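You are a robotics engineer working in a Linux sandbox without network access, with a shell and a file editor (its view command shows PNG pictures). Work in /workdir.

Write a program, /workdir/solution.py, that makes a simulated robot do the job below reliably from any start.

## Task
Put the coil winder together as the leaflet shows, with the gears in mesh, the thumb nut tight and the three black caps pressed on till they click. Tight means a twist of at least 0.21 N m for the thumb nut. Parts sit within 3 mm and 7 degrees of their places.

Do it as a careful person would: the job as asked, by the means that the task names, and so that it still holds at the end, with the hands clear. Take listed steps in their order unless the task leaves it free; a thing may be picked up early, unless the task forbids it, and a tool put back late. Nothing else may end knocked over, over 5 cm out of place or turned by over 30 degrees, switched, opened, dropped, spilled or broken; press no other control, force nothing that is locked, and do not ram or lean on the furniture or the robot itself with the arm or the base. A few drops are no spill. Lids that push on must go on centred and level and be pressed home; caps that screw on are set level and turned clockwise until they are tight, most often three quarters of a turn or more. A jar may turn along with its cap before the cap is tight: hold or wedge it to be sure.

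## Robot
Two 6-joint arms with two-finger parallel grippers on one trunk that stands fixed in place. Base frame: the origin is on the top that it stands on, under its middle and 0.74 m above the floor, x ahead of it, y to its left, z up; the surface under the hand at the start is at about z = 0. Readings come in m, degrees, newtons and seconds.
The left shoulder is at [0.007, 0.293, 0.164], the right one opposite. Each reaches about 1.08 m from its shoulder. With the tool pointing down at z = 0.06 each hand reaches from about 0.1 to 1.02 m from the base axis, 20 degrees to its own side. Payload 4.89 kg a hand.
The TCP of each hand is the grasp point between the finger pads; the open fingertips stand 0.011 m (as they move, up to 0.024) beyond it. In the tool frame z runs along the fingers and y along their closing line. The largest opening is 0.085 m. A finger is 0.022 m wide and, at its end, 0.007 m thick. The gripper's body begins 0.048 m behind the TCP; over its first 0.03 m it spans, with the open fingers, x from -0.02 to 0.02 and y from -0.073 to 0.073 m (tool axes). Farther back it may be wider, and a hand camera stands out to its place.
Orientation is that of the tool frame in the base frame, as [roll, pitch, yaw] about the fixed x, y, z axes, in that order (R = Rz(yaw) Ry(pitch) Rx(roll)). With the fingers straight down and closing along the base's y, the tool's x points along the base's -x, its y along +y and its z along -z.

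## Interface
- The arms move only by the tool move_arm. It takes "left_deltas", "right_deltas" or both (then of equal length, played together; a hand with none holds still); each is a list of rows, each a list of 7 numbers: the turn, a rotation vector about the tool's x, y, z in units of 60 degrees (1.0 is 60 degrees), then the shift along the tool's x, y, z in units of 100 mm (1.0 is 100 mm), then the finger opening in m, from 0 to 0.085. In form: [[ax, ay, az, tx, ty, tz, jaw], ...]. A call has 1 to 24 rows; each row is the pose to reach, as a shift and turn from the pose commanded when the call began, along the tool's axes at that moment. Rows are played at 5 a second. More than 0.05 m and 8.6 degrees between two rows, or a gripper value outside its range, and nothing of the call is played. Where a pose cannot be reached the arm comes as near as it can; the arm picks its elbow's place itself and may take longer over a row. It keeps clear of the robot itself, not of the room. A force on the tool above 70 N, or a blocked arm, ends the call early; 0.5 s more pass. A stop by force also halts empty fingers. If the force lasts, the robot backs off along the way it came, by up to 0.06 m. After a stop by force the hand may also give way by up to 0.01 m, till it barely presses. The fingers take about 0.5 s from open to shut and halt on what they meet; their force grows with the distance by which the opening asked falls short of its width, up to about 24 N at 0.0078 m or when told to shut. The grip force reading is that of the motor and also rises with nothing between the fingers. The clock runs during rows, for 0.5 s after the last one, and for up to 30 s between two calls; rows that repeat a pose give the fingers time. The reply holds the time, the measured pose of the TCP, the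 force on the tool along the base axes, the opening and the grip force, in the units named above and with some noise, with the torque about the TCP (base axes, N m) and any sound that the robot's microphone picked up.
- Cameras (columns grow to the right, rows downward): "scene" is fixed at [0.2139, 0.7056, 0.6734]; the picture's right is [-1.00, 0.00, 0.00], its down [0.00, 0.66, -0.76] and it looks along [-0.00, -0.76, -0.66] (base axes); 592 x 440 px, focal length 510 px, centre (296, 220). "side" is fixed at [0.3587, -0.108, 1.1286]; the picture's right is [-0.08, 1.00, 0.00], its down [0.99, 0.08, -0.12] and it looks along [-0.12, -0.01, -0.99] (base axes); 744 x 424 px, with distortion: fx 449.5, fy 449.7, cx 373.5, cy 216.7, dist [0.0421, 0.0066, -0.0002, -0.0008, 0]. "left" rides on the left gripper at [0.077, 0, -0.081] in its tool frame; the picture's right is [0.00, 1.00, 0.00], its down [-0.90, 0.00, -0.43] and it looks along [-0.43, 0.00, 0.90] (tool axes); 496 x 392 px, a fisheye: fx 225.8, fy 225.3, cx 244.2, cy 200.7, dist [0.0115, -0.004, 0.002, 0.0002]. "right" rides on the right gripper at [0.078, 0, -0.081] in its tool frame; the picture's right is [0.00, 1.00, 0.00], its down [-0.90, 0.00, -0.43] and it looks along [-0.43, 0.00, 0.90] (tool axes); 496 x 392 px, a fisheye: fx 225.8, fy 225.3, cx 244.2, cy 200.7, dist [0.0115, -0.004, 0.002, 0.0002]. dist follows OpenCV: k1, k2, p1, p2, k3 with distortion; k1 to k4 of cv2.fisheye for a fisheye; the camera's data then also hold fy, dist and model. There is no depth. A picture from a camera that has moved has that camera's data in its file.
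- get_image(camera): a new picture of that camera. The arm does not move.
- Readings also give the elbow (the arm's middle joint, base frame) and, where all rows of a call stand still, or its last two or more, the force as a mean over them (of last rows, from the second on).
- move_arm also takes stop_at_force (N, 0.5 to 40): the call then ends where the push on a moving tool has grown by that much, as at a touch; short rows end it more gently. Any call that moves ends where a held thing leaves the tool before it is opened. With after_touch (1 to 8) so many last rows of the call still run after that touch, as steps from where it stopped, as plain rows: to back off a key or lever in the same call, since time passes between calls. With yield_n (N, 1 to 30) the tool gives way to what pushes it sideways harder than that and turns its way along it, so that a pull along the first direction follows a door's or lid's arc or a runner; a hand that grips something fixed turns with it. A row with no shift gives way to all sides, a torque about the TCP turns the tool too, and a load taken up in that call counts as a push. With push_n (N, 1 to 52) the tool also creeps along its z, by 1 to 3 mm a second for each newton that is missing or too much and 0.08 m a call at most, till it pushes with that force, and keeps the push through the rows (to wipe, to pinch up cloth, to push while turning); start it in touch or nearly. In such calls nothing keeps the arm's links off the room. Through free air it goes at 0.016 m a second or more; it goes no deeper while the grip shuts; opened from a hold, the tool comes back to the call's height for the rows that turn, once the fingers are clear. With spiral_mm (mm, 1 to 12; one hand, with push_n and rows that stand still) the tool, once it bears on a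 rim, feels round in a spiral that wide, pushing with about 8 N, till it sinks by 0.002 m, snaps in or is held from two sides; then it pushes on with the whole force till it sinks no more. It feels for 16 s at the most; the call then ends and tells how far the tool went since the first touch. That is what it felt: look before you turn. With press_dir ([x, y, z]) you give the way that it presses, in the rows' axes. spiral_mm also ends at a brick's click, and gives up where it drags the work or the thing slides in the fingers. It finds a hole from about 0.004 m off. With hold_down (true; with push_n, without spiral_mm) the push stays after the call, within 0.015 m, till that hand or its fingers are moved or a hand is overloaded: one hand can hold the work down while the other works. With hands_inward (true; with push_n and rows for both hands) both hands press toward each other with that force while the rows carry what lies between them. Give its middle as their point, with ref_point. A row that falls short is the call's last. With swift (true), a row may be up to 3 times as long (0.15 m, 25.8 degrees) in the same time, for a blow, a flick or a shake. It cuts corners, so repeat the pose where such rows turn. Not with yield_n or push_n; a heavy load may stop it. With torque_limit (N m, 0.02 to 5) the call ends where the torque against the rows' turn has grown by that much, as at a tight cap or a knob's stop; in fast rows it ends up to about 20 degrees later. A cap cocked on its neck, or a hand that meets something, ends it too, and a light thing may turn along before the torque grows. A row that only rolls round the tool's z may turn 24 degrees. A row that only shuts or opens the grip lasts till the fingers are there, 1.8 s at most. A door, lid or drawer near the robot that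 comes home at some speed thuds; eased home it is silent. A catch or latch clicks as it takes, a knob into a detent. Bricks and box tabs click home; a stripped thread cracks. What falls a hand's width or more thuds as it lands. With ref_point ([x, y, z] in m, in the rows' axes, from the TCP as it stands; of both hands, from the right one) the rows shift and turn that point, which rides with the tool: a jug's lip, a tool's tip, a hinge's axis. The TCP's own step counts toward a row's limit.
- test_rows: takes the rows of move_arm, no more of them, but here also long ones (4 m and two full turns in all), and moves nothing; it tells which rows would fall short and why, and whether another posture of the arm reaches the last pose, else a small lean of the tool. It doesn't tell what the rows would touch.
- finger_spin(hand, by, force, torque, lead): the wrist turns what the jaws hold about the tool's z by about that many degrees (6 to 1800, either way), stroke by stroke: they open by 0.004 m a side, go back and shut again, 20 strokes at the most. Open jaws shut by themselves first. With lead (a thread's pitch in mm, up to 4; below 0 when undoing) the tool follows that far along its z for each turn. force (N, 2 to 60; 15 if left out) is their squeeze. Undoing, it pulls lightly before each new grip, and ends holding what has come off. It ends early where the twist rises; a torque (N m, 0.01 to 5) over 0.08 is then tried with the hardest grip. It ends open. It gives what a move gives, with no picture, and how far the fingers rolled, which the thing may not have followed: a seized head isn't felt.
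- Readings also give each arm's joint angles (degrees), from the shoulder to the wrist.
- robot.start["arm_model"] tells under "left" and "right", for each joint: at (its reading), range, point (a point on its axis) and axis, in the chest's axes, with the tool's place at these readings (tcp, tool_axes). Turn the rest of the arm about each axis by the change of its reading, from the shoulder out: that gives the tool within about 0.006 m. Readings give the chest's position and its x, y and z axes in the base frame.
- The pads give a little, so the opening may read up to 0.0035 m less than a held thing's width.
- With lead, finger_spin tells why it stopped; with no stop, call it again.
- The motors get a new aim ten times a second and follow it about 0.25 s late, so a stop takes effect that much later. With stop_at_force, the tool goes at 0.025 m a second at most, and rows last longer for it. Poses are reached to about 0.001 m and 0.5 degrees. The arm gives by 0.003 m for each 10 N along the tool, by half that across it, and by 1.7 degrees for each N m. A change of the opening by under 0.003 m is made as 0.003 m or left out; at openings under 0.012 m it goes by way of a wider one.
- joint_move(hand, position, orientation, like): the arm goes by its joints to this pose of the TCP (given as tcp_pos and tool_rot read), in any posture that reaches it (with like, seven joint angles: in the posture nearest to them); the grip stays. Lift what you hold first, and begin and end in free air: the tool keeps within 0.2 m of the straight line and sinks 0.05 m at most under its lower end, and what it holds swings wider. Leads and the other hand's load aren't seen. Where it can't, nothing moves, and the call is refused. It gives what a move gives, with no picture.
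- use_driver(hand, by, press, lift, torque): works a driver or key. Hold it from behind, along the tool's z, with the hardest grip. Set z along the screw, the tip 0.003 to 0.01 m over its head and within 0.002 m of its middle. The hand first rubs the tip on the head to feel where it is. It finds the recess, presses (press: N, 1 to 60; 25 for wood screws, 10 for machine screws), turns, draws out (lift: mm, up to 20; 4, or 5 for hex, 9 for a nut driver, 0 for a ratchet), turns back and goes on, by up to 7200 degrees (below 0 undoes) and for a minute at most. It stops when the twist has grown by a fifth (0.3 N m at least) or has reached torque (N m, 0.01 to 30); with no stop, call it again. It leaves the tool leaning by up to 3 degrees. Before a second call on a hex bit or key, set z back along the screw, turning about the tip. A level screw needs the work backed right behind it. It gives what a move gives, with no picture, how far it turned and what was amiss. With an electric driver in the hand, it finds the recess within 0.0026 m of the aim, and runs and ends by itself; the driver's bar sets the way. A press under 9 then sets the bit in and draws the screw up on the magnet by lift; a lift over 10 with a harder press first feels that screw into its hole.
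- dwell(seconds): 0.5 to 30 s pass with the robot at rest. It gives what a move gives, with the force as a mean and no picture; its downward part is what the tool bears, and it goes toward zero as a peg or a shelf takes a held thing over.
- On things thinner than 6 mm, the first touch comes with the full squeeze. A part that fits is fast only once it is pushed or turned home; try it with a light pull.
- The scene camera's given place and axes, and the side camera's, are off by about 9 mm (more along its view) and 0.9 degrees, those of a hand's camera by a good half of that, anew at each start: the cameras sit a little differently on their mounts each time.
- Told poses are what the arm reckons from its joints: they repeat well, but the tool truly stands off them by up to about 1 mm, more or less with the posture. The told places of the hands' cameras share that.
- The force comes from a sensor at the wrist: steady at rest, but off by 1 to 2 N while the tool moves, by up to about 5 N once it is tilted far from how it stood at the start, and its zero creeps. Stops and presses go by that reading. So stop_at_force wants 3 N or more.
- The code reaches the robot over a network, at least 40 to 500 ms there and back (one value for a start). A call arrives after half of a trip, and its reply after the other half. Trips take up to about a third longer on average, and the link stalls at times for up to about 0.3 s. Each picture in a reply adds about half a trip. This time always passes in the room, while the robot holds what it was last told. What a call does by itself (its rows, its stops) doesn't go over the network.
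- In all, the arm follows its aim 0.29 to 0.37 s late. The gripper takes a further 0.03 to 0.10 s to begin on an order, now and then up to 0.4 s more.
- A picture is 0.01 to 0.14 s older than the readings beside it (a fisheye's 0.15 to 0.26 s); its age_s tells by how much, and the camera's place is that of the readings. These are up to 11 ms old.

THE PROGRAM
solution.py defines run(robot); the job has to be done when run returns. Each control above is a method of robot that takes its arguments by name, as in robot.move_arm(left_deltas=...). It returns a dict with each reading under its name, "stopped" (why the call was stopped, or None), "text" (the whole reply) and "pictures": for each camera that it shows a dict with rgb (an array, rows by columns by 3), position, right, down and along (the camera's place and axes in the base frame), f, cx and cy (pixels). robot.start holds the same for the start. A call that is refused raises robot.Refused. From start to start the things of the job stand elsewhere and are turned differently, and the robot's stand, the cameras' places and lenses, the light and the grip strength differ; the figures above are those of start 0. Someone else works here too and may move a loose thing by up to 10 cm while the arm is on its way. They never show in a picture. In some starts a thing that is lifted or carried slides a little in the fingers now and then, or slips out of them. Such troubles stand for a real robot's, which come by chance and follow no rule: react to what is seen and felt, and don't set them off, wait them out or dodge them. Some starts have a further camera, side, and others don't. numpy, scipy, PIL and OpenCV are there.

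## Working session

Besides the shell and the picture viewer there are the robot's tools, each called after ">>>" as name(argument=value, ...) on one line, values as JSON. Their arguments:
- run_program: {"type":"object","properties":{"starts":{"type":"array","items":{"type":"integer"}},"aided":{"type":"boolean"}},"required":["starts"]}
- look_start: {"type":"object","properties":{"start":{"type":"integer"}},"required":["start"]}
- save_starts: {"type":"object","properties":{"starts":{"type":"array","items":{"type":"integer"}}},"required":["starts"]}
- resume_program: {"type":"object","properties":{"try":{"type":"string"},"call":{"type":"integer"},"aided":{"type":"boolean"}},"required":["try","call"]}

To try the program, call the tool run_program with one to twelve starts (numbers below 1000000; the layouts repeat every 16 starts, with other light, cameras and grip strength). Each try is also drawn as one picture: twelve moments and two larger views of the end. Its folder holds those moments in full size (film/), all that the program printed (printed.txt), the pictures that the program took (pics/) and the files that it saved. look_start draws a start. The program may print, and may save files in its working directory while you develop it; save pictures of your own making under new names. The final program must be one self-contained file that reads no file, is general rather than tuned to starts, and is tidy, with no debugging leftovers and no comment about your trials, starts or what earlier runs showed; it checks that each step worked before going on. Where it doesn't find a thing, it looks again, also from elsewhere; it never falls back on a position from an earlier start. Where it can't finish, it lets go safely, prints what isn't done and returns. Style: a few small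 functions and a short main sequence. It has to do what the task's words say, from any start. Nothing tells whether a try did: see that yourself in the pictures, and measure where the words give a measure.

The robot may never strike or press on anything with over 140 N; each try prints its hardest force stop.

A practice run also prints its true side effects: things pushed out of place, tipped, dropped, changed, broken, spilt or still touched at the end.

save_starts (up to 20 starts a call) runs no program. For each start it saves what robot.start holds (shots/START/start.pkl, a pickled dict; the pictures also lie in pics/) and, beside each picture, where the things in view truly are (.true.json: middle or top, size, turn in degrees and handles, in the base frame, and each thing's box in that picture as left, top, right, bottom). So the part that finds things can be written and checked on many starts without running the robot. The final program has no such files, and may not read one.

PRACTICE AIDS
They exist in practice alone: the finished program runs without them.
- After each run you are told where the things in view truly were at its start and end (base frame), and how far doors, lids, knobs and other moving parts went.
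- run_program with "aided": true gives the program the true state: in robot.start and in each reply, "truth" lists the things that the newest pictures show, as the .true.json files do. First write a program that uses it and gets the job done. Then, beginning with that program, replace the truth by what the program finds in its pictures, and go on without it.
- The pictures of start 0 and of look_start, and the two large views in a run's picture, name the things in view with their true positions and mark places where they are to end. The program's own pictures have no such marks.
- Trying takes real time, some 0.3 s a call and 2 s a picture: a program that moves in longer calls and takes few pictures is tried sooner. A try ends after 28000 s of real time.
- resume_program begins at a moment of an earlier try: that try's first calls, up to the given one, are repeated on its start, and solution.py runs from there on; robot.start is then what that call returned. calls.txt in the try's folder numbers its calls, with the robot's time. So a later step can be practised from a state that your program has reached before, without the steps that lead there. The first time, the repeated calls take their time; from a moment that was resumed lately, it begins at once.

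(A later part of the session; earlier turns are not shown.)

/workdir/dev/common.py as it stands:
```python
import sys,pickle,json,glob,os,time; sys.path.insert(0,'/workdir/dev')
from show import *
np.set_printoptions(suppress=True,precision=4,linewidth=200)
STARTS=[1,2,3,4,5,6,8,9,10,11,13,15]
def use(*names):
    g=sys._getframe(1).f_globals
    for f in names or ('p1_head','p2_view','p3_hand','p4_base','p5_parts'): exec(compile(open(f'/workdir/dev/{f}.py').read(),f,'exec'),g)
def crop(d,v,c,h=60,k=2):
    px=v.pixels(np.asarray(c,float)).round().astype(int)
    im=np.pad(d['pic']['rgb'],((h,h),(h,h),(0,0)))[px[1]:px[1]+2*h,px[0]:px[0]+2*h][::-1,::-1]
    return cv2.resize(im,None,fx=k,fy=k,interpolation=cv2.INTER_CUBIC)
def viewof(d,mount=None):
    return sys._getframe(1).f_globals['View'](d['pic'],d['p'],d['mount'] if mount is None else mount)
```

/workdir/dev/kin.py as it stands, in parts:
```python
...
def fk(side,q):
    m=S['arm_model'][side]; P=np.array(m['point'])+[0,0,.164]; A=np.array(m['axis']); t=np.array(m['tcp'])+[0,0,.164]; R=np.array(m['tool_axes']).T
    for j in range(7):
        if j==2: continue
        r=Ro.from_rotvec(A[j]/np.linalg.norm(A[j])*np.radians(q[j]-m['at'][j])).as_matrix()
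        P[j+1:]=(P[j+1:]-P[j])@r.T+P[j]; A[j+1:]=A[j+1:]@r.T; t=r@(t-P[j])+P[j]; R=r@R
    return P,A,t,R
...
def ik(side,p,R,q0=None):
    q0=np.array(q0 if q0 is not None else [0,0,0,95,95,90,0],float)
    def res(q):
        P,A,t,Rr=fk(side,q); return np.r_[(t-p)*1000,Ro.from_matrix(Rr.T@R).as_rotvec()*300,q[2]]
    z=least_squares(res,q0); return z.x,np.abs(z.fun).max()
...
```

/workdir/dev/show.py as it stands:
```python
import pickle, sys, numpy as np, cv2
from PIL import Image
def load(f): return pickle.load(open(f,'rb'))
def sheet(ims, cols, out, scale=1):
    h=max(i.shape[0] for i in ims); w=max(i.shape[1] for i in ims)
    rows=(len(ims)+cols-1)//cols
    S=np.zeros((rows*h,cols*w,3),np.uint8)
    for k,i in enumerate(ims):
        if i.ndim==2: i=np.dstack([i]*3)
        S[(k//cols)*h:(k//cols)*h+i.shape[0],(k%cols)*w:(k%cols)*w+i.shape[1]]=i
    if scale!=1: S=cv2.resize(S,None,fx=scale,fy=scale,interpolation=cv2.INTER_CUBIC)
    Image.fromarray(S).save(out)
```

View /workdir/runs/010_start10/film/09_626s.png

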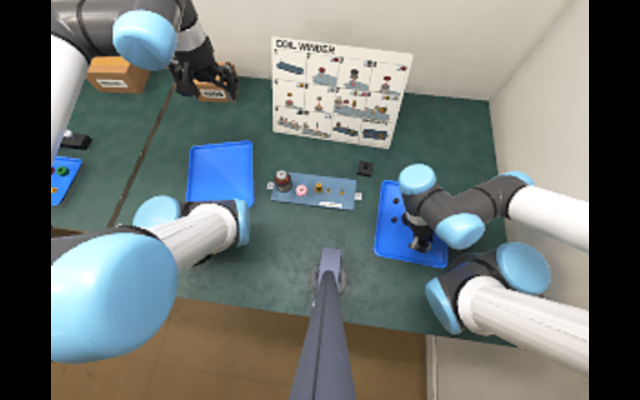

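View /workdir/shots/10/pics/000_side.png

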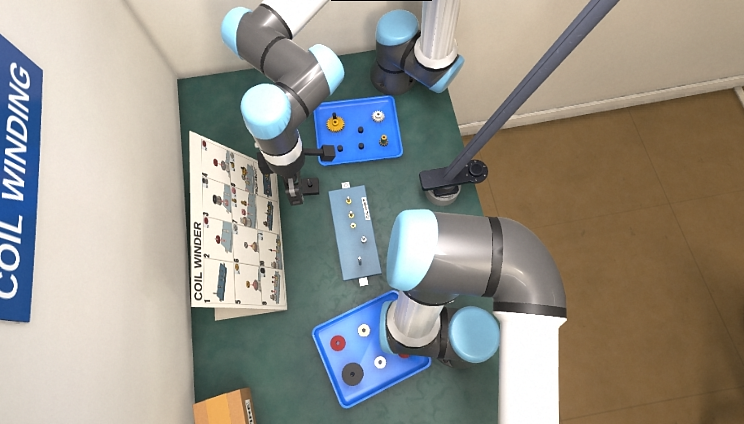

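```bash
cd /workdir/dev; cat > t12.py <<'E'
from kin import *
import kin
def T(yaw,lean): return Ro.from_euler("ZY",[yaw,180+lean],degrees=True).as_matrix()
for p,y,l in [((147.4,-137.5,132.4),71.2,18.3),((148.2,-144.8,124.6),71.3,18.6),((143,-172.2,76.6),71.3,17.8),((140.9,-182.2,48.2),71.3,17.8),((141.6,-181.4,74.7),71.2,18.3),((155.9,-190.4,123.9),61.3,25.9),((154.7,-210.7,114),61,26.2),((152.9,-220.8,103.7),61,26.3),((141.6,-269.6,41.9),61,26.1),((141,-258.5,56.1),61,26.1),((215.3,-174.9,121.3),57,10),((209.9,-182.1,100),57,10)]:
    q,e=ik('right',np.array(p)/1e3,T(y,l),[40,-20,0,130,95,90,0]); P,A,t,R=fk('right',q); print(p,q.round(0),e.round(2)); print('   ',(P[[1,3,4,5,6]]*1e3).round().tolist())
E
python t12.py; python - <<'E'
import json
for s in range(16):
    t=json.load(open(f'/workdir/shots/{s}/pics/000_scene.true.json'))
    t=t if isinstance(t,list) else t['things'] if 'things' in t else t
    print(s,[(x['name'][:9],[round(c*1e3) for c in x['centre'][:2]]) for x in t])
E
```

```text
(147.4, -137.5, 132.4) [ 51. -13.  -0. 131. 101.  96. -19.] 0.0
    [[-48.0, -334.0, 164.0], [-4.0, -489.0, 579.0], [211.0, -220.0, 392.0], [112.0, -140.0, 392.0], [162.0, -95.0, 267.0]]
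(148.2, -144.8, 124.6) [ 51. -13.  -0. 133. 102.  96. -20.] 0.0
    [[-47.0, -332.0, 164.0], [-6.0, -489.0, 578.0], [210.0, -226.0, 384.0], [112.0, -145.0, 384.0], [163.0, -102.0, 259.0]]
(143, -172.2, 76.6) [ 48. -13.  -0. 141. 112.  97. -22.] 0.0
    [[-42.0, -327.0, 164.0], [-10.0, -487.0, 578.0], [197.0, -259.0, 335.0], [102.0, -173.0, 335.0], [157.0, -131.0, 212.0]]
(140.9, -182.2, 48.2) [ 47. -11.  -0. 145. 118.  97. -23.] 0.0
    [[-41.0, -326.0, 164.0], [1.0, -473.0, 582.0], [192.0, -269.0, 307.0], [99.0, -182.0, 307.0], [155.0, -141.0, 183.0]]
(141.6, -181.4, 74.7) [ 47. -14.   0. 142. 111.  97. -23.] 0.0
    [[-41.0, -326.0, 164.0], [-16.0, -491.0, 576.0], [194.0, -266.0, 333.0], [101.0, -180.0, 333.0], [156.0, -139.0, 210.0]]
(155.9, -190.4, 123.9) [ 43. -14.   0. 134.  95.  98. -16.] 0.0
    [[-35.0, -320.0, 164.0], [-21.0, -487.0, 576.0], [228.0, -252.0, 384.0], [141.0, -160.0, 384.0], [186.0, -136.0, 252.0]]
(154.7, -210.7, 114) [ 41. -16.  -0. 137.  96.  99. -18.] 0.0
    [[-30.0, -315.0, 164.0], [-36.0, -493.0, 572.0], [220.0, -273.0, 373.0], [138.0, -176.0, 373.0], [185.0, -156.0, 241.0]]
(152.9, -220.8, 103.7) [ 39. -17.  -0. 139.  97.  99. -19.] 0.0
    [[-28.0, -313.0, 164.0], [-41.0, -494.0, 570.0], [215.0, -283.0, 362.0], [135.0, -185.0, 362.0], [183.0, -166.0, 231.0]]
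(141.6, -269.6, 41.9) [ 32. -18.   0. 152. 110. 102. -26.] 0.0
    [[-14.0, -304.0, 164.0], [-57.0, -486.0, 567.0], [184.0, -333.0, 299.0], [116.0, -226.0, 299.0], [172.0, -215.0, 169.0]]
(141, -258.5, 56.1) [ 35. -19.  -0. 149. 106. 101. -24.] 0.0
    [[-19.0, -306.0, 164.0], [-57.0, -492.0, 566.0], [189.0, -322.0, 314.0], [117.0, -217.0, 314.0], [171.0, -204.0, 184.0]]
(215.3, -174.9, 121.3) [ 34. -19.   0. 138. 110.  94. -23.] 0.0
    [[-17.0, -305.0, 164.0], [-58.0, -491.0, 566.0], [227.0, -300.0, 376.0], [156.0, -195.0, 376.0], [229.0, -154.0, 261.0]]
(209.9, -182.1, 100) [ 33. -18.   0. 141. 114.  94. -23.] 0.0
    [[-16.0, -305.0, 164.0], [-56.0, -487.0, 567.0], [220.0, -307.0, 354.0], [150.0, -201.0, 354.0], [223.0, -161.0, 240.0]]
0 [('brake pad', [166, 198]), ('brake pad', [336, 158]), ('wire spoo', [305, 237]), ('pressure ', [265, 135]), ('guide pul', [193, 112]), ('chuck pin', [210, -358]), ('idler gea', [225, -447]), ('crank gea', [358, -422]), ('winding m', [464, -144]), ('thumb nut', [232, 219]), ('push cap', [279, -345]), ('push cap', [280, -401]), ('push cap', [343, -338]), ('leaflet', [640, -53]), ('mandrel h', [464, -144]), ('small car', [707, 360])]
1 [('brake pad', [237, 361]), ('brake pad', [411, 362]), ('wire spoo', [363, 432]), ('pressure ', [348, 323]), ('guide pul', [284, 284]), ('chuck pin', [243, -249]), ('idler gea', [264, -336]), ('crank gea', [395, -302]), ('winding m', [470, -26]), ('thumb nut', [296, 397]), ('push cap', [311, -231]), ('push cap', [316, -286]), ('push cap', [375, -219]), ('leaflet', [636, 129]), ('small car', [707, 460]), ('mandrel h', [470, -26])]
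2 [('brake pad', [248, 350]), ('brake pad', [396, 256]), ('wire spoo', [393, 341]), ('pressure ', [321, 258]), ('guide pul', [246, 260]), ('chuck pin', [241, -242]), ('idler gea', [244, -332]), ('crank gea', [379, -326]), ('winding m', [433, -121]), ('thumb nut', [318, 348]), ('push cap', [312, -239]), ('push cap', [305, -294]), ('push cap', [377, -241]), ('leaflet', [618, -77]), ('small car', [657, 410]), ('mandrel h', [433, -121])]
3 [('brake pad', [234, 424]), ('brake pad', [368, 311]), ('wire spoo', [376, 396]), ('pressure ', [294, 323]), ('guide pul', [220, 335]), ('chuck pin', [250, -289]), ('idler gea', [288, -370]), ('crank gea', [410, -311]), ('winding m', [478, 23]), ('thumb nut', [303, 413]), ('push cap', [313, -258]), ('push cap', [329, -311]), ('push cap', [373, -234]), ('leaflet', [644, 50]), ('mandrel h', [477, 23]), ('spool par', [301, 368])]
4 [('brake pad', [234, 424]), ('brake pad', [356, 298]), ('wire spoo', [373, 382]), ('pressure ', [284, 318]), ('guide pul', [211, 337]), ('chuck pin', [210, -266]), ('idler gea', [238, -351]), ('crank gea', [366, -307]), ('winding m', [439, -99]), ('thumb nut', [302, 406]), ('push cap', [277, -243]), ('push cap', [286, -297]), ('push cap', [339, -226]), ('leaflet', [680, 120]), ('spool par', [295, 361]), ('mandrel h', [439, -99])]
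5 [('brake pad', [222, 274]), ('brake pad', [397, 260]), ('wire spoo', [354, 334]), ('pressure ', [330, 227]), ('guide pul', [263, 193]), ('chuck pin', [409, -308]), ('idler gea', [412, -398]), ('crank gea', [547, -391]), ('winding m', [441, -166]), ('thumb nut', [285, 305]), ('push cap', [479, -305]), ('push cap', [473, -360]), ('push cap', [544, -306]), ('mandrel h', [441, -166]), ('gear tray', [483, -360]), ('leaflet', [642, 3])]
6 [('brake pad', [211, 346]), ('brake pad', [374, 283]), ('wire spoo', [354, 366]), ('pressure ', [300, 270]), ('guide pul', [226, 258]), ('chuck pin', [262, -255]), ('idler gea', [271, -345]), ('crank gea', [405, -330]), ('winding m', [452, -9]), ('thumb nut', [280, 358]), ('push cap', [332, -248]), ('push cap', [329, -303]), ('push cap', [397, -245]), ('small car', [657, 410]), ('leaflet', [615, 4]), ('mandrel h', [451, -9])]
7 [('brake pad', [257, 364]), ('brake pad', [411, 280]), ('wire spoo', [402, 365]), ('pressure ', [336, 277]), ('guide pul', [261, 274]), ('chuck pin', [226, -192]), ('idler gea', [219, -282]), ('crank gea', [355, -290]), ('winding m', [477, -79]), ('thumb nut', [327, 367]), ('push cap', [296, -196]), ('push cap', [284, -250]), ('push cap', [360, -205]), ('leaflet', [673, -5]), ('mandrel h', [477, -79]), ('small car', [707, 460])]
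8 [('brake pad', [351, 354]), ('brake pad', [490, 248]), ('wire spoo', [494, 333]), ('pressure ', [415, 256]), ('guide pul', [341, 264]), ('chuck pin', [250, -220]), ('idler gea', [221, -305]), ('crank gea', [350, -347]), ('winding m', [485, -95]), ('thumb nut', [420, 346]), ('push cap', [317, -241]), ('push cap', [292, -290]), ('push cap', [377, -266]), ('leaflet', [676, 30]), ('mandrel h', [485, -95]), ('spool par', [420, 301])]
9 [('brake pad', [246, 416]), ('brake pad', [355, 279]), ('wire spoo', [380, 360]), ('pressure ', [285, 305]), ('guide pul', [214, 331]), ('chuck pin', [300, -252]), ('idler gea', [303, -342]), ('crank gea', [438, -336]), ('winding m', [447, 45]), ('thumb nut', [311, 391]), ('push cap', [370, -249]), ('push cap', [364, -304]), ('push cap', [435, -250]), ('small car', [707, 460]), ('leaflet', [661, -67]), ('mandrel h', [447, 45])]
10 [('brake pad', [204, 423]), ('brake pad', [372, 373]), ('wire spoo', [346, 455]), ('pressure ', [299, 355]), ('guide pul', [227, 336]), ('chuck pin', [139, -184]), ('idler gea', [138, -274]), ('crank gea', [274, -272]), ('winding m', [380, -80]), ('thumb nut', [272, 441]), ('push cap', [209, -183]), ('push cap', [201, -238]), ('push cap', [274, -187]), ('large uni', [352, 935]), ('leaflet', [579, 48]), ('large uni', [352, 987])]
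11 [('brake pad', [200, 368]), ('brake pad', [368, 318]), ('wire spoo', [342, 399]), ('pressure ', [295, 299]), ('guide pul', [223, 281]), ('chuck pin', [410, -206]), ('idler gea', [381, -291]), ('crank gea', [509, -334]), ('winding m', [443, -15]), ('thumb nut', [268, 385]), ('push cap', [477, -228]), ('push cap', [452, -277]), ('push cap', [537, -253]), ('small car', [707, 460]), ('mandrel h', [443, -15]), ('gear tray', [461, -281])]
12 [('brake pad', [226, 324]), ('brake pad', [387, 257]), ('wire spoo', [370, 340]), ('pressure ', [313, 246]), ('guide pul', [239, 235]), ('chuck pin', [243, -323]), ('idler gea', [286, -402]), ('crank gea', [404, -335]), ('winding m', [427, -48]), ('thumb nut', [295, 334]), ('push cap', [304, -289]), ('push cap', [323, -340]), ('push cap', [362, -261]), ('leaflet', [608, 88]), ('mandrel h', [427, -48]), ('small car', [657, 410])]
13 [('brake pad', [352, 403]), ('brake pad', [481, 286]), ('wire spoo', [493, 370]), ('pressure ', [408, 300]), ('guide pul', [334, 315]), ('chuck pin', [235, -266]), ('idler gea', [233, -356]), ('crank gea', [369, -356]), ('winding m', [489, -70]), ('thumb nut', [420, 389]), ('push cap', [305, -266]), ('push cap', [296, -321]), ('push cap', [370, -271]), ('leaflet', [657, -13]), ('small car', [707, 460]), ('mandrel h', [488, -70])]
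14 [('brake pad', [277, 361]), ('brake pad', [438, 294]), ('wire spoo', [421, 377]), ('pressure ', [364, 283]), ('guide pul', [290, 272]), ('chuck pin', [231, -266]), ('idler gea', [276, -345]), ('crank gea', [392, -275]), ('winding m', [451, -42]), ('thumb nut', [346, 371]), ('push cap', [292, -231]), ('push cap', [312, -282]), ('push cap', [350, -201]), ('small car', [707, 460]), ('leaflet', [629, 99]), ('mandrel h', [451, -42])]
15 [('brake pad', [268, 453]), ('brake pad', [345, 296]), ('wire spoo', [387, 370]), ('pressure ', [282, 337]), ('guide pul', [219, 378]), ('chuck pin', [209, -276]), ('idler gea', [225, -365]), ('crank gea', [358, -338]), ('winding m', [447, -66]), ('thumb nut', [327, 415]), ('push cap', [277, -262]), ('push cap', [279, -318]), ('push cap', [342, -254]), ('mandrel h', [447, -66]), ('leaflet', [621, 127]), ('small car', [707, 460])]
```

```bash
cd /workdir; ls -lt dev | head -50; for r in 003 005 006; do echo == $r; head -c 2500 runs/${r}_start0/printed.txt; done
```

```text
total 180
-rw-r--r-- 1 agent agent  669 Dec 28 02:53 t12.py
-rw-r--r-- 1 agent agent 2936 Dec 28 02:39 p4_base.py
-rw-r--r-- 1 agent agent 3060 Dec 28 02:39 spy.py
-rw-r--r-- 1 agent agent 4476 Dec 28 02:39 p3_hand.py
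-rw-r--r-- 1 agent agent 3685 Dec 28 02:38 cal7.pkl
-rw-r--r-- 1 agent agent 1591 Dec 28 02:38 t6.py
-rw-r--r-- 1 agent agent  780 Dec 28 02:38 t3.py
-rw-r--r-- 1 agent agent  753 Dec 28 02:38 common.py
-rw-r--r-- 1 agent agent 5867 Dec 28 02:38 p5_parts.py
-rw-r--r-- 1 agent agent 6374 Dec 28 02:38 p2_view.py
-rw-r--r-- 1 agent agent  427 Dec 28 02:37 t11.py
-rw-r--r-- 1 agent agent  826 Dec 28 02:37 t10.py
-rwxr-xr-x 1 agent agent  240 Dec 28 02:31 build.sh
-rw-r--r-- 1 agent agent 2498 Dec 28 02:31 e7.py
-rw-r--r-- 1 agent agent 4826 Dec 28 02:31 p6_pick.py
-rw-r--r-- 1 agent agent 1757 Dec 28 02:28 t9.py
-rw-r--r-- 1 agent agent 1222 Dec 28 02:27 t8.py
-rw-r--r-- 1 agent agent  737 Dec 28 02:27 t7.py
-rw-r--r-- 1 agent agent 1341 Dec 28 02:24 t5.py
-rw-r--r-- 1 agent agent  969 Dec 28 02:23 t4.py
-rw-r--r-- 1 agent agent  257 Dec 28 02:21 t2.py
-rw-r--r-- 1 agent agent  806 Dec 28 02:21 t1.py
-rw-r--r-- 1 agent agent  994 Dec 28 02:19 walls.py
-rw-r--r-- 1 agent agent 1314 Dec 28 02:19 kin.py
-rw-r--r-- 1 agent agent 1143 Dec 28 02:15 e6.py
-rw-r--r-- 1 agent agent  871 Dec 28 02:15 lib1.py
-rw-r--r-- 1 agent agent  970 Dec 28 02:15 p1_head.py
-rw-r--r-- 1 agent agent 1603 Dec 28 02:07 e5.py
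-rw-r--r-- 1 agent agent 1654 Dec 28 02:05 ba3.py
-rw-r--r-- 1 agent agent  477 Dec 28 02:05 cal0.pkl
-rw-r--r-- 1 agent agent 3207 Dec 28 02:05 ba2.py
-rw-r--r-- 1 agent agent 1919 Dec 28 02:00 e4.py
-rw-r--r-- 1 agent agent 4512 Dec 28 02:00 lib0.py
-rw-r--r-- 1 agent agent 1400 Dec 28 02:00 prof.py
-rw-r--r-- 1 agent agent 1802 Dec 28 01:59 ba.py
-rw-r--r-- 1 agent agent 1201 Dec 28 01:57 e3.py
-rw-r--r-- 1 agent agent 1702 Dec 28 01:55 e2.py
-rw-r--r-- 1 agent agent 1046 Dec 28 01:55 geo.py
-rw-r--r-- 1 agent agent  556 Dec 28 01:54 show.py
-rw-r--r-- 1 agent agent 1048 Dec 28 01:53 e1.py
== 003
{'stopped': None, 'text': "left hand would fall short: row 1 (row 1: the arm would meet the robot's body; short by 0.152 m and 0.0 degrees; no clear posture reaches the last pose from here; it does with the tool turned by [0.0, 30.0, 0.0] degrees about the base axes)", 'left hand would fall short': "row 1 (row 1: the arm would meet the robot's body; short by 0.152 m and 0.0 degrees; no clear posture reaches the last pose from here; it does with the tool turned by [0.0, 30.0, 0.0] degrees about the base axes)", 'truth': [{'name': 'brake pad', 'centre': [0.166, 0.198, 0.008], 'size': [0.04, 0.04, 0.008], 'yaw': -72.0, 'tilt': 0, 'foot_top_z': [0.004, 0.012]}, {'name': 'brake pad', 'centre': [0.336, 0.158, 0.008], 'size': [0.04, 0.04, 0.008], 'yaw': -72.0, 'tilt': 0, 'foot_top_z': [0.004, 0.012]}, {'name': 'wire spool', 'centre': [0.305, 0.237, 0.024], 'size': [0.054, 0.054, 0.04], 'yaw': -72.0, 'tilt': 0, 'foot_top_z': [0.004, 0.044]}, {'name': 'pressure plate', 'centre': [0.265, 0.135, 0.008], 'size': [0.032, 0.032, 0.008], 'yaw': -72.0, 'tilt': 0, 'foot_top_z': [0.004, 0.012]}, {'name': 'guide pulley', 'centre': [0.193, 0.112, 0.011], 'size': [0.034, 0.034, 0.014], 'yaw': -72.0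, 'tilt': 0, 'foot_top_z': [0.004, 0.018]}, {'name': 'chuck pinion', 'centre': [0.21, -0.358, 0.022], 'size': [0.028, 0.028, 0.036], 'yaw': -83.0, 'tilt': 0, 'foot_top_z': [0.004, 0.04]}, {'name': 'idler gear', 'centre': [0.225, -0.447, 0.014], 'size': [0.04, 0.04, 0.02], 'yaw': -83.0, 'tilt': 0, 'foot_top_z': [0.004, 0.024]}, {'name': 'crank gear', 'centre': [0.358, -0.422, 0.023], 'size': [0.056, 0.056, 0.038], 'yaw': -83.0, 'tilt': 0, 'foot_top_z': [0.004, 0.042]}, {'name': 'winding mandrel', 'centre': [0.464, -0.144, 0.032], 'size': [0.014, 0.014, 0.056], 'yaw': -94.0, 'tilt': 0, 'foot_top_z': [0.004, 0.06]}, {'name': 'thumb nut', 'centre': [0.232, 0.219, 0.012], 'size': [0.03, 0.03, 0.016], 'yaw': -72.0, 'tilt': 0, 'foot_top_z': [0.004, 0.02]}, {'name': 'push cap', 'centre': [0.279, -0.345, 0.011], 'size': [0.017, 0.017, 0.014], 'yaw': -83.0, 'tilt': 0, 'foot_top_z': [0.004, 0.018]}, {'name': 'push cap', 'centre': [0.28, -0.401, 0.011], 'size': [0.017, 0.017, 0.014], 'yaw': -83.0, 'tilt': 0, 'foot_top_z': [0.004, 0.018]}, {'name': 'push cap', 'centre': [0.343, -0.338, 0.011], 'size': [0.017, 0.017, 0.014], 'yaw': -83.0, 'tilt': 0, 'foot_top_z': [0.004, 0.018]}, {'name': 'mandrel holder', 'centre': [0.464, -0.144, 0.009], 'size': [0.048, 0.048, 0.018], 'yaw': -94.0, 'tilt': 0, 'f== 005
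[12] pre: p=[365.2 -50.2  40.5] rot=[180.0, 0.3, -179.6] F=[ 0.5 -0.5  0.5] T=[0.06 0.07 0.  ] w=0.0 g=19.4 
[14] touch 0.0 tip 0.0239: p=[365.3 -50.2  37.4] rot=[180.0, 0.2, -179.6] F=[ 0.5 -0.5  0.6] T=[0.06 0.06 0.02] w=0.0 g=19.5 ["stopped in row 10 (left hand): the force on the tool changed by as much as was asked; the commanded pose now lies on the row's line, as far along as the tool got"]
[15] dwell: p=[365.2 -50.2  37.4] rot=[180.0, 0.3, -179.6] F=[ 0.8 -0.4  0.3] T=[0.06 0.11 0.02] w=0.0 g=19.9 
[24] pre: p=[365.9 -51.2  39.4] rot=[-180.0, 0.4, -180.0] F=[ 0.6 -0.2  0.3] T=[0.03 0.09 0.01] w=30.1 g=0.0 
[27] touch 0.03 tip 0.0233: p=[365.6 -51.1  37.2] rot=[-180.0, 0.4, -180.0] F=[1.1 0.4 0.7] T=[-0.05  0.15  0.02] w=30.1 g=0.1 ["stopped in row 9 (left hand): the force on the tool changed by as much as was asked; the commanded pose now lies on the row's line, as far along as the tool got"]
[28] dwell: p=[365.6 -51.1  37.2] rot=[-180.0, 0.4, -180.0] F=[1.4 0.4 0. ] T=[-0.05  0.19  0.01] w=30.1 g=0.0 
[33] pre: p=[364.8 -50.1  35.4] rot=[-180.0, -0.1, -180.0] F=[ 0.5  0.1 -0.1] T=[-0.01  0.07  0.02] w=54.9 g=0.0 
[35] touch 0.055 tip 0.0198: p=[365.  -50.1  33.8] rot=[-180.0, -0.1, 179.9] F=[0.2 0.6 0.8] T=[-0.05  0.06  0.02] w=54.9 g=0.0 ["stopped in row 6 (left hand): the force on the tool changed by as much as was asked; the commanded pose now lies on the row's line, as far along as the tool got"]
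[36] dwell: p=[365.  -50.1  33.8] rot=[-180.0, -0.1, 179.9] F=[-0.2  0.3  0.5] T=[-0.01  0.01  0.01] w=54.9 g=0.1 
[45] pre: p=[364.7 -49.   27. ] rot=[-180.0, 0.4, 179.9] F=[ 0.8 -0.5  0.4] T=[0.06 0.11 0.03] w=84.9 g=0.1 
[48] touch 0.085 tip 0.0110: p=[365.5 -49.1  24.7] rot=[-180.0, 0.4, 179.9] F=[ 0.7 -0.1  0.8] T=[-0.03  0.11  0.03] w=85.3 g=0.5 ["stopped in row 10 (left hand): the force on the tool changed by as much as was asked; the commanded pose now lies on the row's line, as far along as the tool got"]
[49] dwell: p=[365.5 -49.1  24.7] rot=[-180.0, 0.4, 179.9] F=[ 0.8  0.  -0.1] T=[-0.04  0.13  0.02] w=85.3 g=0.3 
[62] touch spool: p=[327.2  29.3 111.6] rot=[179.9, -0.1, -90.1] F=[ 0.  -0.3  0.6] T=[0.05 0.03 0.01] w=0.0 g=19.0 ["stopped in row 5 (left hand): the force on the tool changed by as much as was asked; the commanded pose now lies on the row's line, as far along as the tool got"]
[72] touch pulley: p=[305.1 -32.7  82.5] rot=[-180.0, -0.2, -90.1] F=[ 0.2 -0.3  1.4] T=[0.05 0.05 0.02] w=0.0 g=19.4 ["stopped in row 9 (left hand): the== 006
still [329.9  29.2 139.9] [180.0, -0.1, 179.9] [38.9, 3.0, 0.0, 118.8, 121.8, 89.9, 38.9]
still [329.9  29.2 139.9] [180.0, -0.1, 179.9] [38.9, 3.0, 0.0, 118.8, 121.8, 89.9, 38.9]
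still [329.9  29.2 139.9] [180.0, -0.1, 179.9] [38.9, 3.0, 0.0, 118.8, 121.8, 89.9, 38.9]
still [329.9  29.2 139.9] [180.0, -0.1, 179.9] [38.9, 3.0, 0.0, 118.8, 121.8, 89.9, 38.9]
still [329.9  29.2 139.9] [180.0, -0.1, 179.9] [38.9, 3.0, 0.0, 118.8, 121.8, 89.9, 38.9]
still [329.9  29.2 139.9] [180.0, -0.1, 179.9] [38.9, 3.0, 0.0, 118.8, 121.8, 89.9, 38.9]
cam [253.9  30.  221.6] [ 0.4302  0.0008 -0.9027] [0.0001 1.     0.0008]
cam [253.9  30.  221.6] [ 0.4302  0.0007 -0.9027] [0.0001 1.     0.0008]
cam [253.9  30.  221.6] [ 0.4302  0.0007 -0.9027] [0.0001 1.     0.0008]
cam [253.9  30.  221.6] [ 0.4302  0.0008 -0.9027] [0.0001 1.     0.0008]
axis 0
[[ 0.3  0.6  0.9  1.2  1.5  1.8  2.1  2.4  2.1  1.8  1.5  1.2  0.9  0.6  0.3 -0.  -0.3 -0.6 -0.9 -1.2 -0.9 -0.6 -0.3 -0. ]
 [ 1.1  1.1  1.1  1.1  2.1  2.1  2.1  2.9  2.9  1.9  1.9  1.9  1.1  1.2  1.2  0.3  0.3  0.3 -0.7 -0.7 -0.7 -0.7  0.   0. ]
 [-0.7 -0.7 -0.7 -0.7 -0.8 -0.8 -0.8 -0.7 -0.7 -0.7 -0.7 -0.7 -0.7 -0.7 -0.7 -0.7 -0.7 -0.7 -0.6 -0.6 -0.6 -0.6 -0.6 -0.6]
 [-0.3 -0.3 -0.3 -0.3 -0.1  0.   0.  -0.2 -0.2 -0.3 -0.3 -0.3 -0.1 -0.2 -0.1 -0.3 -0.4 -0.4 -0.4 -0.4 -0.4 -0.4 -0.4 -0.4]]
axis 1
[[ 0.3  0.6  0.9  1.2  1.5  1.8  2.1  2.4  2.1  1.8  1.5  1.2  0.9  0.6  0.3 -0.  -0.3 -0.6 -0.9 -1.2 -0.9 -0.6 -0.3 -0. ]
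 [ 0.   0.3  0.3  0.3  0.2  0.2  0.2  0.3  0.3  0.1  0.1  0.1  0.2  0.3  0.2  0.3  0.3  0.3  0.3  0.3  0.3  0.3  0.3  0.2]
 [-0.6  0.2  0.   0.   1.   1.   1.   2.   2.   1.   1.   1.   0.3  0.4  0.3 -0.8 -0.7 -0.7 -1.8 -1.8 -1.8 -1.8 -0.7 -0.6]
 [-0.4 -0.1 -0.2 -0.2 -0.5 -0.6 -0.6 -0.6 -0.6 -0.4 -0.4 -0.4 -0.7 -0.6 -0.6 -0.5 -0.4 -0.5 -0.8 -0.8 -0.8 -0.8 -0.6 -0.6]]
axis 2
[[ 0.3  0.6  0.9  1.2  1.5  1.8  2.1  2.4  2.1  1.8  1.5  1.2  0.9  0.6  0.3 -0.  -0.3 -0.6 -0.9 -1.2 -0.9 -0.6 -0.3 -0. ]
 [ 0.2  0.1  0.1  0.1  0.2  0.2  0.2  0.2  0.2  0.2  0.2  0.2  0.2  0.1  0.1  0.4  0.4  0.4  0.3  0.3  0.3  0.3  0.2  0.2]
 [-0.7 -0.7 -0.7 -0.8 -0.7 -0.8 -0.8 -0.7 -0.7 -0.8 -0.8 -0.8 -0.7 -0.6 -0.6 -0.8 -0.8 -0.8 -0.7 -0.7 -0.7 -0.7 -0.5 -0.6]
 [-0.6  0.3  0.3  0.3  1.3  1.3  1.3  2.1  1.9  1.   1.2  1.2  0.3  0.3  0.3 -0.8 -0.5 -0.6 -1.6 -1.6 -1.6 -1.6 -0.6 -0.6]]
plain
[[ 0.2  0.   0.5  0.3  0.3  0.1  0.3  0.4]
 [-0.5 -0.1 -0.5 -0.5  0.  -0.4 -0.8 -0.7]
 [-0.6 -0.8 -0.6 -0.3 -0.8 -0.1 -0.7 -0.6]
 [ 0.1  0.   0.5  0.2  0.2  0.   
```

```bash
cd /workdir; grep -v "^{" runs/003_start0/printed.txt | cut -c1-260 | head -50; cat dev/e2.py; cat dev/walls.py; cat dev/t9.py
```

```text
left 0 0 None [ 0.3419 -0.0798  0.174 ] [40.0, 21.4, 0.0, 88.5, 89.7, 73.7, 37.3]
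left 0 25 None [ 0.2946 -0.0795  0.1285] [50.6, 13.9, 0.0, 107.7, 121.3, 89.6, 50.5]
left 0 25 None [ 0.295  -0.0107  0.1285] [45.3, 6.1, 0.0, 117.2, 123.0, 89.6, 45.2]
left 0 25 None [ 0.2943 -0.1494  0.1282] [55.0, 21.8, 0.0, 96.9, 118.5, 89.9, 54.9]
left 45 25 None [ 0.2957 -0.0918  0.1377] [51.3, 14.5, 0.0, 105.5, 120.2, 89.6, 96.3]
left 90 25 None [ 0.3061 -0.0964  0.138 ] [50.8, 15.5, 0.0, 104.1, 120.0, 89.7, 140.9]
left 90 10 None [ 0.3072 -0.0712  0.1679] [44.2, 5.8, 0.0, 115.6, 132.1, 79.2, 135.3]
left 0 45 None [ 0.2375 -0.08    0.1396] [63.6, 10.1, 0.0, 115.9, 134.9, 107.0, 62.1]
left -45 25 None [ 0.2953 -0.0678  0.1377] [49.9, 11.9, 0.0, 108.7, 120.5, 90.0, 4.9]
left -90 25 None [ 0.3068 -0.0631  0.1375] [48.8, 12.3, 0.0, 108.1, 119.8, 90.3, -41.4]
left -90 10 None [ 0.3072 -0.0898  0.1679] [54.3, 20.4, 0.0, 90.4, 97.8, 98.9, -34.3]
left 0 25 None [ 0.2479 -0.0801  0.228 ] [54.8, 5.8, 0.0, 101.4, 107.2, 89.8, 54.6]
brake pad None [0.3526 0.1582 0.0535]
wire spool None [0.3128 0.2372 0.0877]
pressure plate None [0.2814 0.1356 0.053 ]
thumb nut None [0.2488 0.2191 0.0578]
guide pulley None [0.2093 0.1123 0.0569]
right 0 0 None [ 0.3414 -0.0796  0.1738] [26.3, 6.1, 0.0, 107.2, 89.9, 78.9, 23.8]
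right 0 25 None [ 0.2945 -0.0805  0.1291] [36.4, -4.8, 0.0, 128.2, 123.2, 90.0, 36.4]
right 0 25 None [ 0.2953 -0.0097  0.1281] [43.4, 3.8, 0.0, 119.8, 123.1, 89.4, 43.4]
right 0 25 None [ 0.2934 -0.1497  0.1288] [27.2, -13.8, 0.0, 135.4, 121.3, 90.0, 27.2]
right 45 25 None [ 0.2959 -0.092   0.1383] [34.9, -6.8, 0.0, 128.3, 120.9, 90.1, -9.8]
right 90 25 None [ 0.3072 -0.0967  0.1376] [33.6, -6.4, 0.0, 128.0, 121.3, 90.4, -56.6]
right 90 10 None [ 0.3071 -0.0704  0.1679] [43.1, 1.4, 0.0, 114.3, 105.2, 101.3, -46.0]
right 0 45 None [ 0.237  -0.0808  0.139 ] [51.9, -11.6, 0.0, 138.2, 138.9, 105.3, 50.3]
right -45 25 None [ 0.2954 -0.0675  0.1382] [37.5, -4.1, 0.0, 126.0, 121.7, 89.4, 82.8]
right -90 25 None [ 0.3067 -0.0636  0.1377] [37.1, -2.8, 0.0, 125.1, 122.7, 89.7, 127.1]
right -90 10 None [ 0.3065 -0.0892  0.1675] [25.5, -14.6, 0.0, 133.0, 125.3, 76.0, 116.3]
right 0 25 None [ 0.2485 -0.0805  0.229 ] [40.4, -15.4, 0.0, 120.5, 104.6, 89.5, 40.2]
crank gear None [ 0.3749 -0.4222  0.0681]
idler gear None [ 0.2621 -0.4404  0.1246]
chuck pinion None [ 0.2625 -0.4395  0.1238]
push cap None [ 0.2963 -0.3452  0.0565]
winding mandrel None [ 0.4811 -0.1448  0.0775]
def run(robot):
    L, Rr = Arm(robot, 'left'), Arm(robot, 'right')
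    T = robot.start['truth']
    tr = lambda n, i=0: np.array([t for t in T if t['name'] == n][i]['centre'])
    b = np.array([0.307, -0.080, 0.02])
    L.go([0.35, 0.0, 0.30])
    for p, y in [([0.204, 0.423, 0.02], 0), ([0.204, 0.423, 0.02], 90), ([0.3, -0.5, 0.02], 0), ([0.166, 0.198, 0.02], 0)]:
        r = robot.test_rows(left_deltas=[[float(v) for v in x] for x in L.rows(p, down(y), 0.085, n=1)])
        print(r)
    def base_views(A):
        k = 0
        for y, t, d, off in [(0, 0, 0.26, 0), (0, 25, 0.21, 0), (0, 25, 0.21, 0.07), (0, 25, 0.21, -0.07), (45, 25, 0.22, 0), (90, 25, 0.22, 0), (90, 10, 0.25, 0), (0, 45, 0.24, 0), (-45, 25, 0.22, 0), (-90, 25, 0.22, 0), (-90, 10, 0.25, 0), (0, 25, 0.32, 0)]:
            r = A.view(b + [0, off, 0], d, y, t, hold=2); print(A.side, y, t, r['stopped'], A.p, r[A.side + '_joint angles']); A.pic(f'base_{A.side}_{k}'); k += 1
    base_views(L)
    for n, i in [('brake pad', 1), ('wire spool', 0), ('pressure plate', 0), ('thumb nut', 0), ('guide pulley', 0)]:
        c = tr(n, i)
        L.go([c[0], c[1], 0.15], down())
        r = L.view(c, 0.14 if n != 'wire spool' else 0.16, 0, 25.5, hold=2); print(n, r['stopped'], L.p); L.pic('part_' + n.replace(' ', '_'))
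    L.go([0.35, 0.35, 0.25], down())
    Rr.go([0.35, -0.3, 0.3])
    base_views(Rr)
    for n, i in [('crank gear', 0), ('idler gear', 0), ('chuck pinion', 0), ('push cap', 0), ('winding mandrel', 0)]:
        c = tr(n, i)
        Rr.go([c[0], c[1], 0.15], down())
        r = Rr.view(c, 0.14, 0, 25.5, hold=2); print(n, r['stopped'], Rr.p); Rr.pic('part_' + n.replace(' ', '_'))
    Rr.go([0.35, -0.3, 0.3])
import sys,pickle,json; sys.path.insert(0,'dev')
from show import *
for f in ('p1_head','p2_view'): exec(open(f'dev/{f}.py').read())
ims=[]
for s in range(16):
    S=load(f'shots/{s}/start.pkl')
    xs=np.arange(-0.3,1.0,0.004); ys=np.arange(-1.0,1.0,0.004)
    P=np.stack([*np.meshgrid(xs[::-1],ys[::-1],indexing='ij'),np.zeros((len(xs),len(ys)))],-1)
    c=S['pictures'].get('side') or S['pictures']['scene']
    q=(P-c['position'])@np.array([c['right'],c['down'],c['along']]).T
    px=(q[...,:2]/q[...,2:]); r2=(px**2).sum(-1,keepdims=True)
    if 'dist' in c: px=px*(1+c['dist'][0]*r2+c['dist'][1]*r2**2)
    px=px*c['f']+[c['cx'],c['cy']]
    im=cv2.remap(c['rgb'],px[...,0].astype(np.float32),px[...,1].astype(np.float32),cv2.INTER_LINEAR)
    for y in (-0.5,-0.6,-0.7,0.5,0.6,0.7):
        k=int((1-y)/0.004); im[::4,k]=(255,0,0)
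    for x in (0,0.7,0.8): im[int((1-x)/0.004),::4]=(255,0,0)
    cv2.putText(im,str(s),(5,20),0,0.7,(255,255,0),2)
    ims.append(im)
sheet(ims,4,'v/a.png')
from common import *
import kin
for f in ('p1_head','p2_view','p3_hand'): exec(open(f'/workdir/dev/{f}.py').read())
def elbow_out(root,outward,pos,yaw,lean):
    wrist=pos-0.242*tool(yaw,lean).apply(UP)-root
    r=np.hypot(*wrist[:2]); swing=np.arcsin(min(0.134/r,1)); 
    along=r*np.cos(swing)-0.1*np.cos(np.radians(lean)); up=wrist[2]-0.164-0.09*np.sin(np.radians(lean))
    d=np.hypot(along,up); rise=np.arctan2(up,along)+np.arccos((0.425**2+d*d-0.392**2)/(2*0.425*d))
    return r, 0.425*np.cos(rise)*np.sin(np.arctan2(wrist[1],wrist[0])+outward*swing)*outward-0.007
root=np.array([0.06,-0.42,0])
for p,y,l in [((0.2328,-0.2043,0.1332),52.1,0),((0.138,-0.274,0.09),62,-30),((0.2,-0.2,0.12),57,-20)]:
    r,e=elbow_out(root,-1,np.array(p),y,-l if False else l)
    q,err=kin.ik('right',np.array(p),tool(y,l).as_matrix(),[20,0,0,140,120,90,0]); print(r,-0.42-e,kin.fk('right',q)[0][3],q.round(0),err.round(2))
cal=load('cal7.pkl')
for s in range(16):
    T={}
    for f in glob.glob(f'/workdir/shots/{s}/pics/*.true.json'):
        j=json.load(open(f)); j=j if isinstance(j,list) else j.get('things',j)
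        for t in j: T[(t['name'],tuple(t['centre']))]=t
    py=cal[s,'left'][1][1] if (s,'left') in cal else {0:-0.07}.get(s,0.03)
    row=[]
    for (n,c) in T:
        if n in('crank gear','idler gear','chuck pinion','push cap'):
            res=[]
            for lim,z in ((0.055,0.135),(0.055,0.105),(0.61-py-0.42-0.055,0.135)):
                y=bearing(np.array(c)-root)
                for l in range(0,50,2):
                    r,e=elbow_out(root,-1,at_height(c,z),y,-l)
                    if r>0.255 and e<lim: break
                res.append(l)
            if any(res): row.append(f'{n[:5]}{res}')
    print(s,round(py,2),' '.join(row))
```

```bash
cd /workdir; sed -n '420,560p' runs/010_start10/log.txt | sed 's/hardest press of base, trunk or arm so far: 84 N stops so far: 9//' | grep -v "travel<\|outlooks" | cut -c1-260; cat runs/010_start10/printed.txt | tail -20
```

```text
352 r 760s pick {'stop_at_force': 3} p=[164.6 112.1  28.1] y=57.6 t=10.1 F=[-0.4, -0.1, 1.9] Tz=0.0 w=16.4 g=30.9  stopped in row 2 (right hand): FORCE
353 r 762s grip<release  p=[164.6 112.1  28. ] y=57.6 t=10.1 F=[-0.1, 0.0, 0.8] Tz=0.0 w=31.2 g=0.0 
354 r 763s release<pick  p=[164.6 112.4  88.4] y=57.6 t=10.1 F=[-0.6, 0.1, 0.5] Tz=0.01 w=31.2 g=0.1 
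355 r 765s pick  p=[164.4 112.4 134.7] y=57.6 t=0.1 F=[-0.3, 0.0, 0.0] Tz=-0.02 w=31.2 g=0.1 
358 r LOOK hover<pick push cap [163, 111, 7] yaw -94.0 tilt 0
359 r 770s take<pick  p=[163.7 110.5  57. ] y=79.0 t=0.2 F=[-0.4, -0.1, 0.4] Tz=-0.01 w=31.7 g=0.0 
360 r 772s take<pick {'stop_at_force': 5} p=[163.8 110.9  27.1] y=79.0 t=0.2 F=[-0.4, -0.5, 0.3] Tz=0.02 w=31.7 g=0.0 
361 r 774s grip<take  p=[163.8 110.9  27.1] y=79.0 t=0.2 F=[0.1, 0.0, 0.7] Tz=0.03 w=16.9 g=29.7 
362 r LOOK take<pick 
363 r 776s take<pick  p=[163.6 110.6  97. ] y=79.0 t=0.3 F=[-0.2, 0.1, -0.4] Tz=0.0 w=16.9 g=28.6 
367 r LOOK set_on push cap [255, 117, 78] yaw -83.0 tilt 0
368 r 783s set_on {'stop_at_force': 4} p=[256.  116.5  83.4] y=89.8 t=0.0 F=[-0.4, 0.2, -0.1] Tz=-0.02 w=16.9 g=28.9  stopped in row 1 (right hand): FORCE
# foot 0.056299685003861524 seat 0.047
369 r 785s  {'push_n': 15} p=[256.  116.2  76.8] y=89.8 t=0.0 F=[-3.7, -4.5, 14.8] Tz=-0.02 w=16.9 g=29.3 heard: snap 
# foot 0.049699685003861516
370 r 788s  {'push_n': 30} p=[256.  116.8  73.7] y=89.8 t=0.2 F=[-6.0, -5.7, 28.8] Tz=-0.01 w=16.4 g=28.0 
# foot 0.04659934628555346
371 r 790s grip<release  p=[256.  116.8  73.7] y=89.8 t=0.1 F=[-0.3, -0.3, 0.4] Tz=0.02 w=31.7 g=0.1 
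372 r 792s release<done  p=[256.7 117.1 121.4] y=89.8 t=0.4 F=[-0.3, -0.5, 0.1] Tz=0.0 w=31.7 g=0.0 
373 r 793s done  p=[256.6 117.1 121.2] y=89.8 t=0.4 F=[-0.4, -0.6, 0.0] Tz=0.01 w=84.8 g=0.0 
374 r LOOK done push cap [255, 116, 57] yaw -76.0 tilt 0
380 r LOOK hover<pick 
381 r 806s take<pick  p=[ 274.2 -188.3   60.6] y=47.4 t=0.4 F=[-0.5, -0.4, 0.5] Tz=-0.01 w=30.7 g=0.2 
382 r 808s take<pick {'stop_at_force': 5} p=[ 274.2 -187.9   31.4] y=46.9 t=0.2 F=[-0.1, -0.2, 0.5] Tz=0.0 w=30.7 g=0.1 
383 r 810s grip<take  p=[ 274.1 -188.    31.4] y=46.9 t=0.2 F=[-0.2, -0.4, 0.3] Tz=0.0 w=16.9 g=26.0 
384 r LOOK take<pick 
385 r 812s take<pick  p=[ 274.1 -188.   101.5] y=47.5 t=0.3 F=[0.1, -0.6, -0.5] Tz=-0.02 w=16.9 g=26.7 
389 r LOOK set_on push cap [278, 34, 65] yaw -51.0 tilt 0
390 r 819s set_on {'stop_at_force': 4} p=[278.7  34.1  72. ] y=89.8 t=0.2 F=[-0.6, -0.3, -0.3] Tz=0.01 w=16.9 g=26.8  stopped in row 1 (right hand): FORCE
# foot 0.044599998959082364 seat 0.034
391 r 822s  {'push_n': 15} p=[278.3  33.1  65.2] y=89.8 t=0.3 F=[-2.7, -3.2, 14.5] Tz=-0.01 w=16.9 g=26.6 
# foot 0.0378004605762389
392 r 824s  {'push_n': 30} p=[278.2  34.2  60.3] y=89.9 t=0.1 F=[-6.0, -3.9, 29.9] Tz=-0.02 w=16.1 g=23.8 
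# foot 0.032899326121386234
393 r 827s grip<release  p=[278.1  34.2  60.5] y=89.9 t=0.1 F=[-0.5, -0.3, 0.3] Tz=-0.03 w=31.2 g=0.0 
394 r 828s release<done  p=[278.3  33.5 110. ] y=89.9 t=0.4 F=[-0.4, -0.1, -0.5] Tz=-0.01 w=31.2 g=0.1 
395 r 830s done  p=[278.3  33.6 109.8] y=89.9 t=0.3 F=[-0.1, -0.2, -0.5] Tz=0.0 w=85.3 g=0.1 
396 r LOOK done push cap [277, 34, 45] yaw -65.0 tilt 0
404 r LOOK hover<pick 
405 r 847s take<pick  p=[ 207.  -230.4   62.5] y=52.4 t=14.0 F=[-0.4, 0.3, 1.2] Tz=0.02 w=30.7 g=0.1 
406 r 850s take<pick {'stop_at_force': 5} p=[ 202.9 -237.1   32.8] y=51.9 t=14.0 F=[0.1, 0.5, 1.1] Tz=0.01 w=30.7 g=0.1 
407 r 851s grip<take  p=[ 202.9 -237.1   32.8] y=51.9 t=14.0 F=[0.0, 0.2, 1.5] Tz=0.01 w=16.9 g=25.4 
408 r LOOK take<pick 
409 r 853s take<pick  p=[ 202.5 -236.9   99.9] y=52.0 t=13.8 F=[-0.2, -0.3, 0.5] Tz=-0.01 w=16.9 g=25.7 
412 r 860s pick {'stop_at_force': 3} p=[164.7 111.6  28.9] y=51.9 t=14.0 F=[-0.4, -0.1, 1.6] Tz=0.03 w=16.9 g=25.5  stopped in row 2 (right hand): FORCE
413 r 861s grip<release  p=[164.7 111.6  28.9] y=51.9 t=14.0 F=[-0.1, -0.1, 0.9] Tz=0.01 w=30.7 g=0.0 
414 r 863s release<pick  p=[164.6 111.6  88.8] y=52.0 t=14.3 F=[0.3, -0.4, 0.7] Tz=0.01 w=30.7 g=0.1 
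415 r 864s pick  p=[164.3 111.5 135.5] y=51.9 t=0.1 F=[-0.2, -0.8, -0.4] Tz=-0.01 w=30.7 g=0.1 
418 r LOOK hover<pick push cap [163, 110, 7] yaw -94.0 tilt 0
419 r 870s take<pick  p=[163.7 110.5  56.3] y=79.3 t=0.4 F=[-0.1, -0.9, 0.0] Tz=0.01 w=30.7 g=0.1 
420 r 872s take<pick {'stop_at_force': 5} p=[164.1 110.3  27.9] y=78.8 t=0.0 F=[-0.3, -0.6, 0.1] Tz=0.02 w=30.7 g=0.1 
421 r 874s grip<take  p=[164.1 110.3  27.9] y=78.8 t=0.0 F=[-0.2, -0.8, 0.2] Tz=0.01 w=16.9 g=28.0 
422 r LOOK take<pick 
423 r 876s take<pick  p=[164.2 109.7  97.9] y=79.3 t=0.2 F=[-0.6, -0.4, -0.4] Tz=0.0 w=16.9 g=27.7 
427 r LOOK set_on push cap [277, -10, 65] yaw -83.0 tilt 0
428 r 882s set_on {'stop_at_force': 4} p=[278.4 -10.6  78.5] y=89.9 t=0.3 F=[0.0, 0.0, 1.0] Tz=0.01 w=16.9 g=28.3  stopped in row 1 (right hand): FORCE
# foot 0.05060095961494424 seat 0.034
429 r 885s  {'push_n': 15} p=[278.7 -10.4  78.2] y=89.8 t=0.3 F=[-1.3, -2.8, 15.4] Tz=-0.04 w=16.9 g=27.8 
# foot 0.050301464806597265
430 r 888s  {'push_n': 30} p=[278.8 -10.1  77.9] y=89.7 t=0.5 F=[-4.3, -4.9, 29.0] Tz=-0.08 w=16.9 g=28.1 
# foot 0.05000235717309798
431 r 890s grip<release  p=[278.6 -10.4  78.2] y=89.7 t=0.7 F=[-0.3, -0.2, -0.2] Tz=-0.01 w=30.7 g=0.1 
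432 r 892s release<done  p=[278.6 -10.7 126.9] y=89.7 t=0.7 F=[-0.6, 0.1, -0.2] Tz=0.0 w=30.7 g=0.0 
433 r 893s done  p=[278.5 -10.7 126.9] y=89.7 t=0.8 F=[-0.1, -0.2, 0.0] Tz=0.01 w=84.8 g=0.1 
434 r LOOK done push cap [277, -11, 45] yaw -62.0 tilt 0
440 r LOOK hover<pick 
441 r 906s take<pick  p=[381.2 -80.   86.1] y=46.7 t=0.1 F=[-0.5, -0.3, 0.7] Tz=0.02 w=17.9 g=0.0 
442 r 908s take<pick {'stop_at_force': 5} p=[381.1 -81.   56.5] y=46.7 t=0.1 F=[-0.2, -0.7, 0.2] Tz=0.02 w=17.9 g=0.1 
443 r 910s grip<take  p=[380.7 -81.   57.2] y=46.7 t=0.4 F=[-1.2, -0.1, 2.3] Tz=-0.01 w=2.9 g=27.2 
444 r LOOK take<pick winding mandrel [380, -81, 32] yaw -97.0 tilt 1
445 r 911s take<pick  p=[381. -81. 126.] y=46.7 t=0.1 F=[-0.3, -0.4, -0.5] Tz=-0.02 w=2.9 g=27.2 
449 r LOOK set_on winding mandrel [277, 64, 91] yaw -55.0 tilt 1; mandrel holder [380, -81, 9] yaw -96.0 tilt 0
450 r 919s set_on {'stop_at_force': 4} p=[278.2  64.7  89.7] y=89.8 t=0.0 F=[-0.3, -0.8, 0.9] Tz=0.0 w=2.9 g=27.2  stopped in row 2 (right hand): FORCE
# foot 0.03649935225292234 seat 0.0375
451 r 920s grip<release  p=[278.2  64.7  89.7] y=89.8 t=0.0 F=[-0.5, -0.2, 0.1] Tz=-0.01 w=17.9 g=0.1 
452 r 922s release<done  p=[277.7  64.4 149.9] y=89.8 t=0.0 F=[-0.4, -0.1, -0.3] Tz=-0.01 w=17.9 g=0.1 
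453 r 924s done  p=[277.7  64.4 149.7] y=89.8 t=0.0 F=[0.0, -0.3, -0.5] Tz=0.0 w=84.8 g=0.0 
454 r LOOK done winding mandrel [277, 64, 65] yaw -56.0 tilt 0
solution.py:645: RuntimeWarning: invalid value encountered in arccos
  print(f"{self.n} {side[0]} {r['time_s']:.0f}s {'<'.join(who[:2])} {name if name != 'move_arm' else ''}{opts or ''} p={(np.array(r[side + '_tcp_pos']) * 1e3).round(1)} y={wrap(bearing(R.apply([0, 1, 0])) - 90):.1f} t={np.degrees(np.arccos(-R.apply(UP)[2])):.1f} F={r[side + '_contact_force']} Tz={r[side + '_ft_torque'][2]} w={r[side + '_gripper_width'] * 1e3:.1f} g={r[side + '_gripper_force']} {extra.replace('the commanded pose', '').replace('the force on the tool changed by as much as was asked;  now lies on the row', 'FORCE').replace(chr(39) + 's line, as far along as the tool got', '')[:400]}", file=_LOG, flush=True)
```

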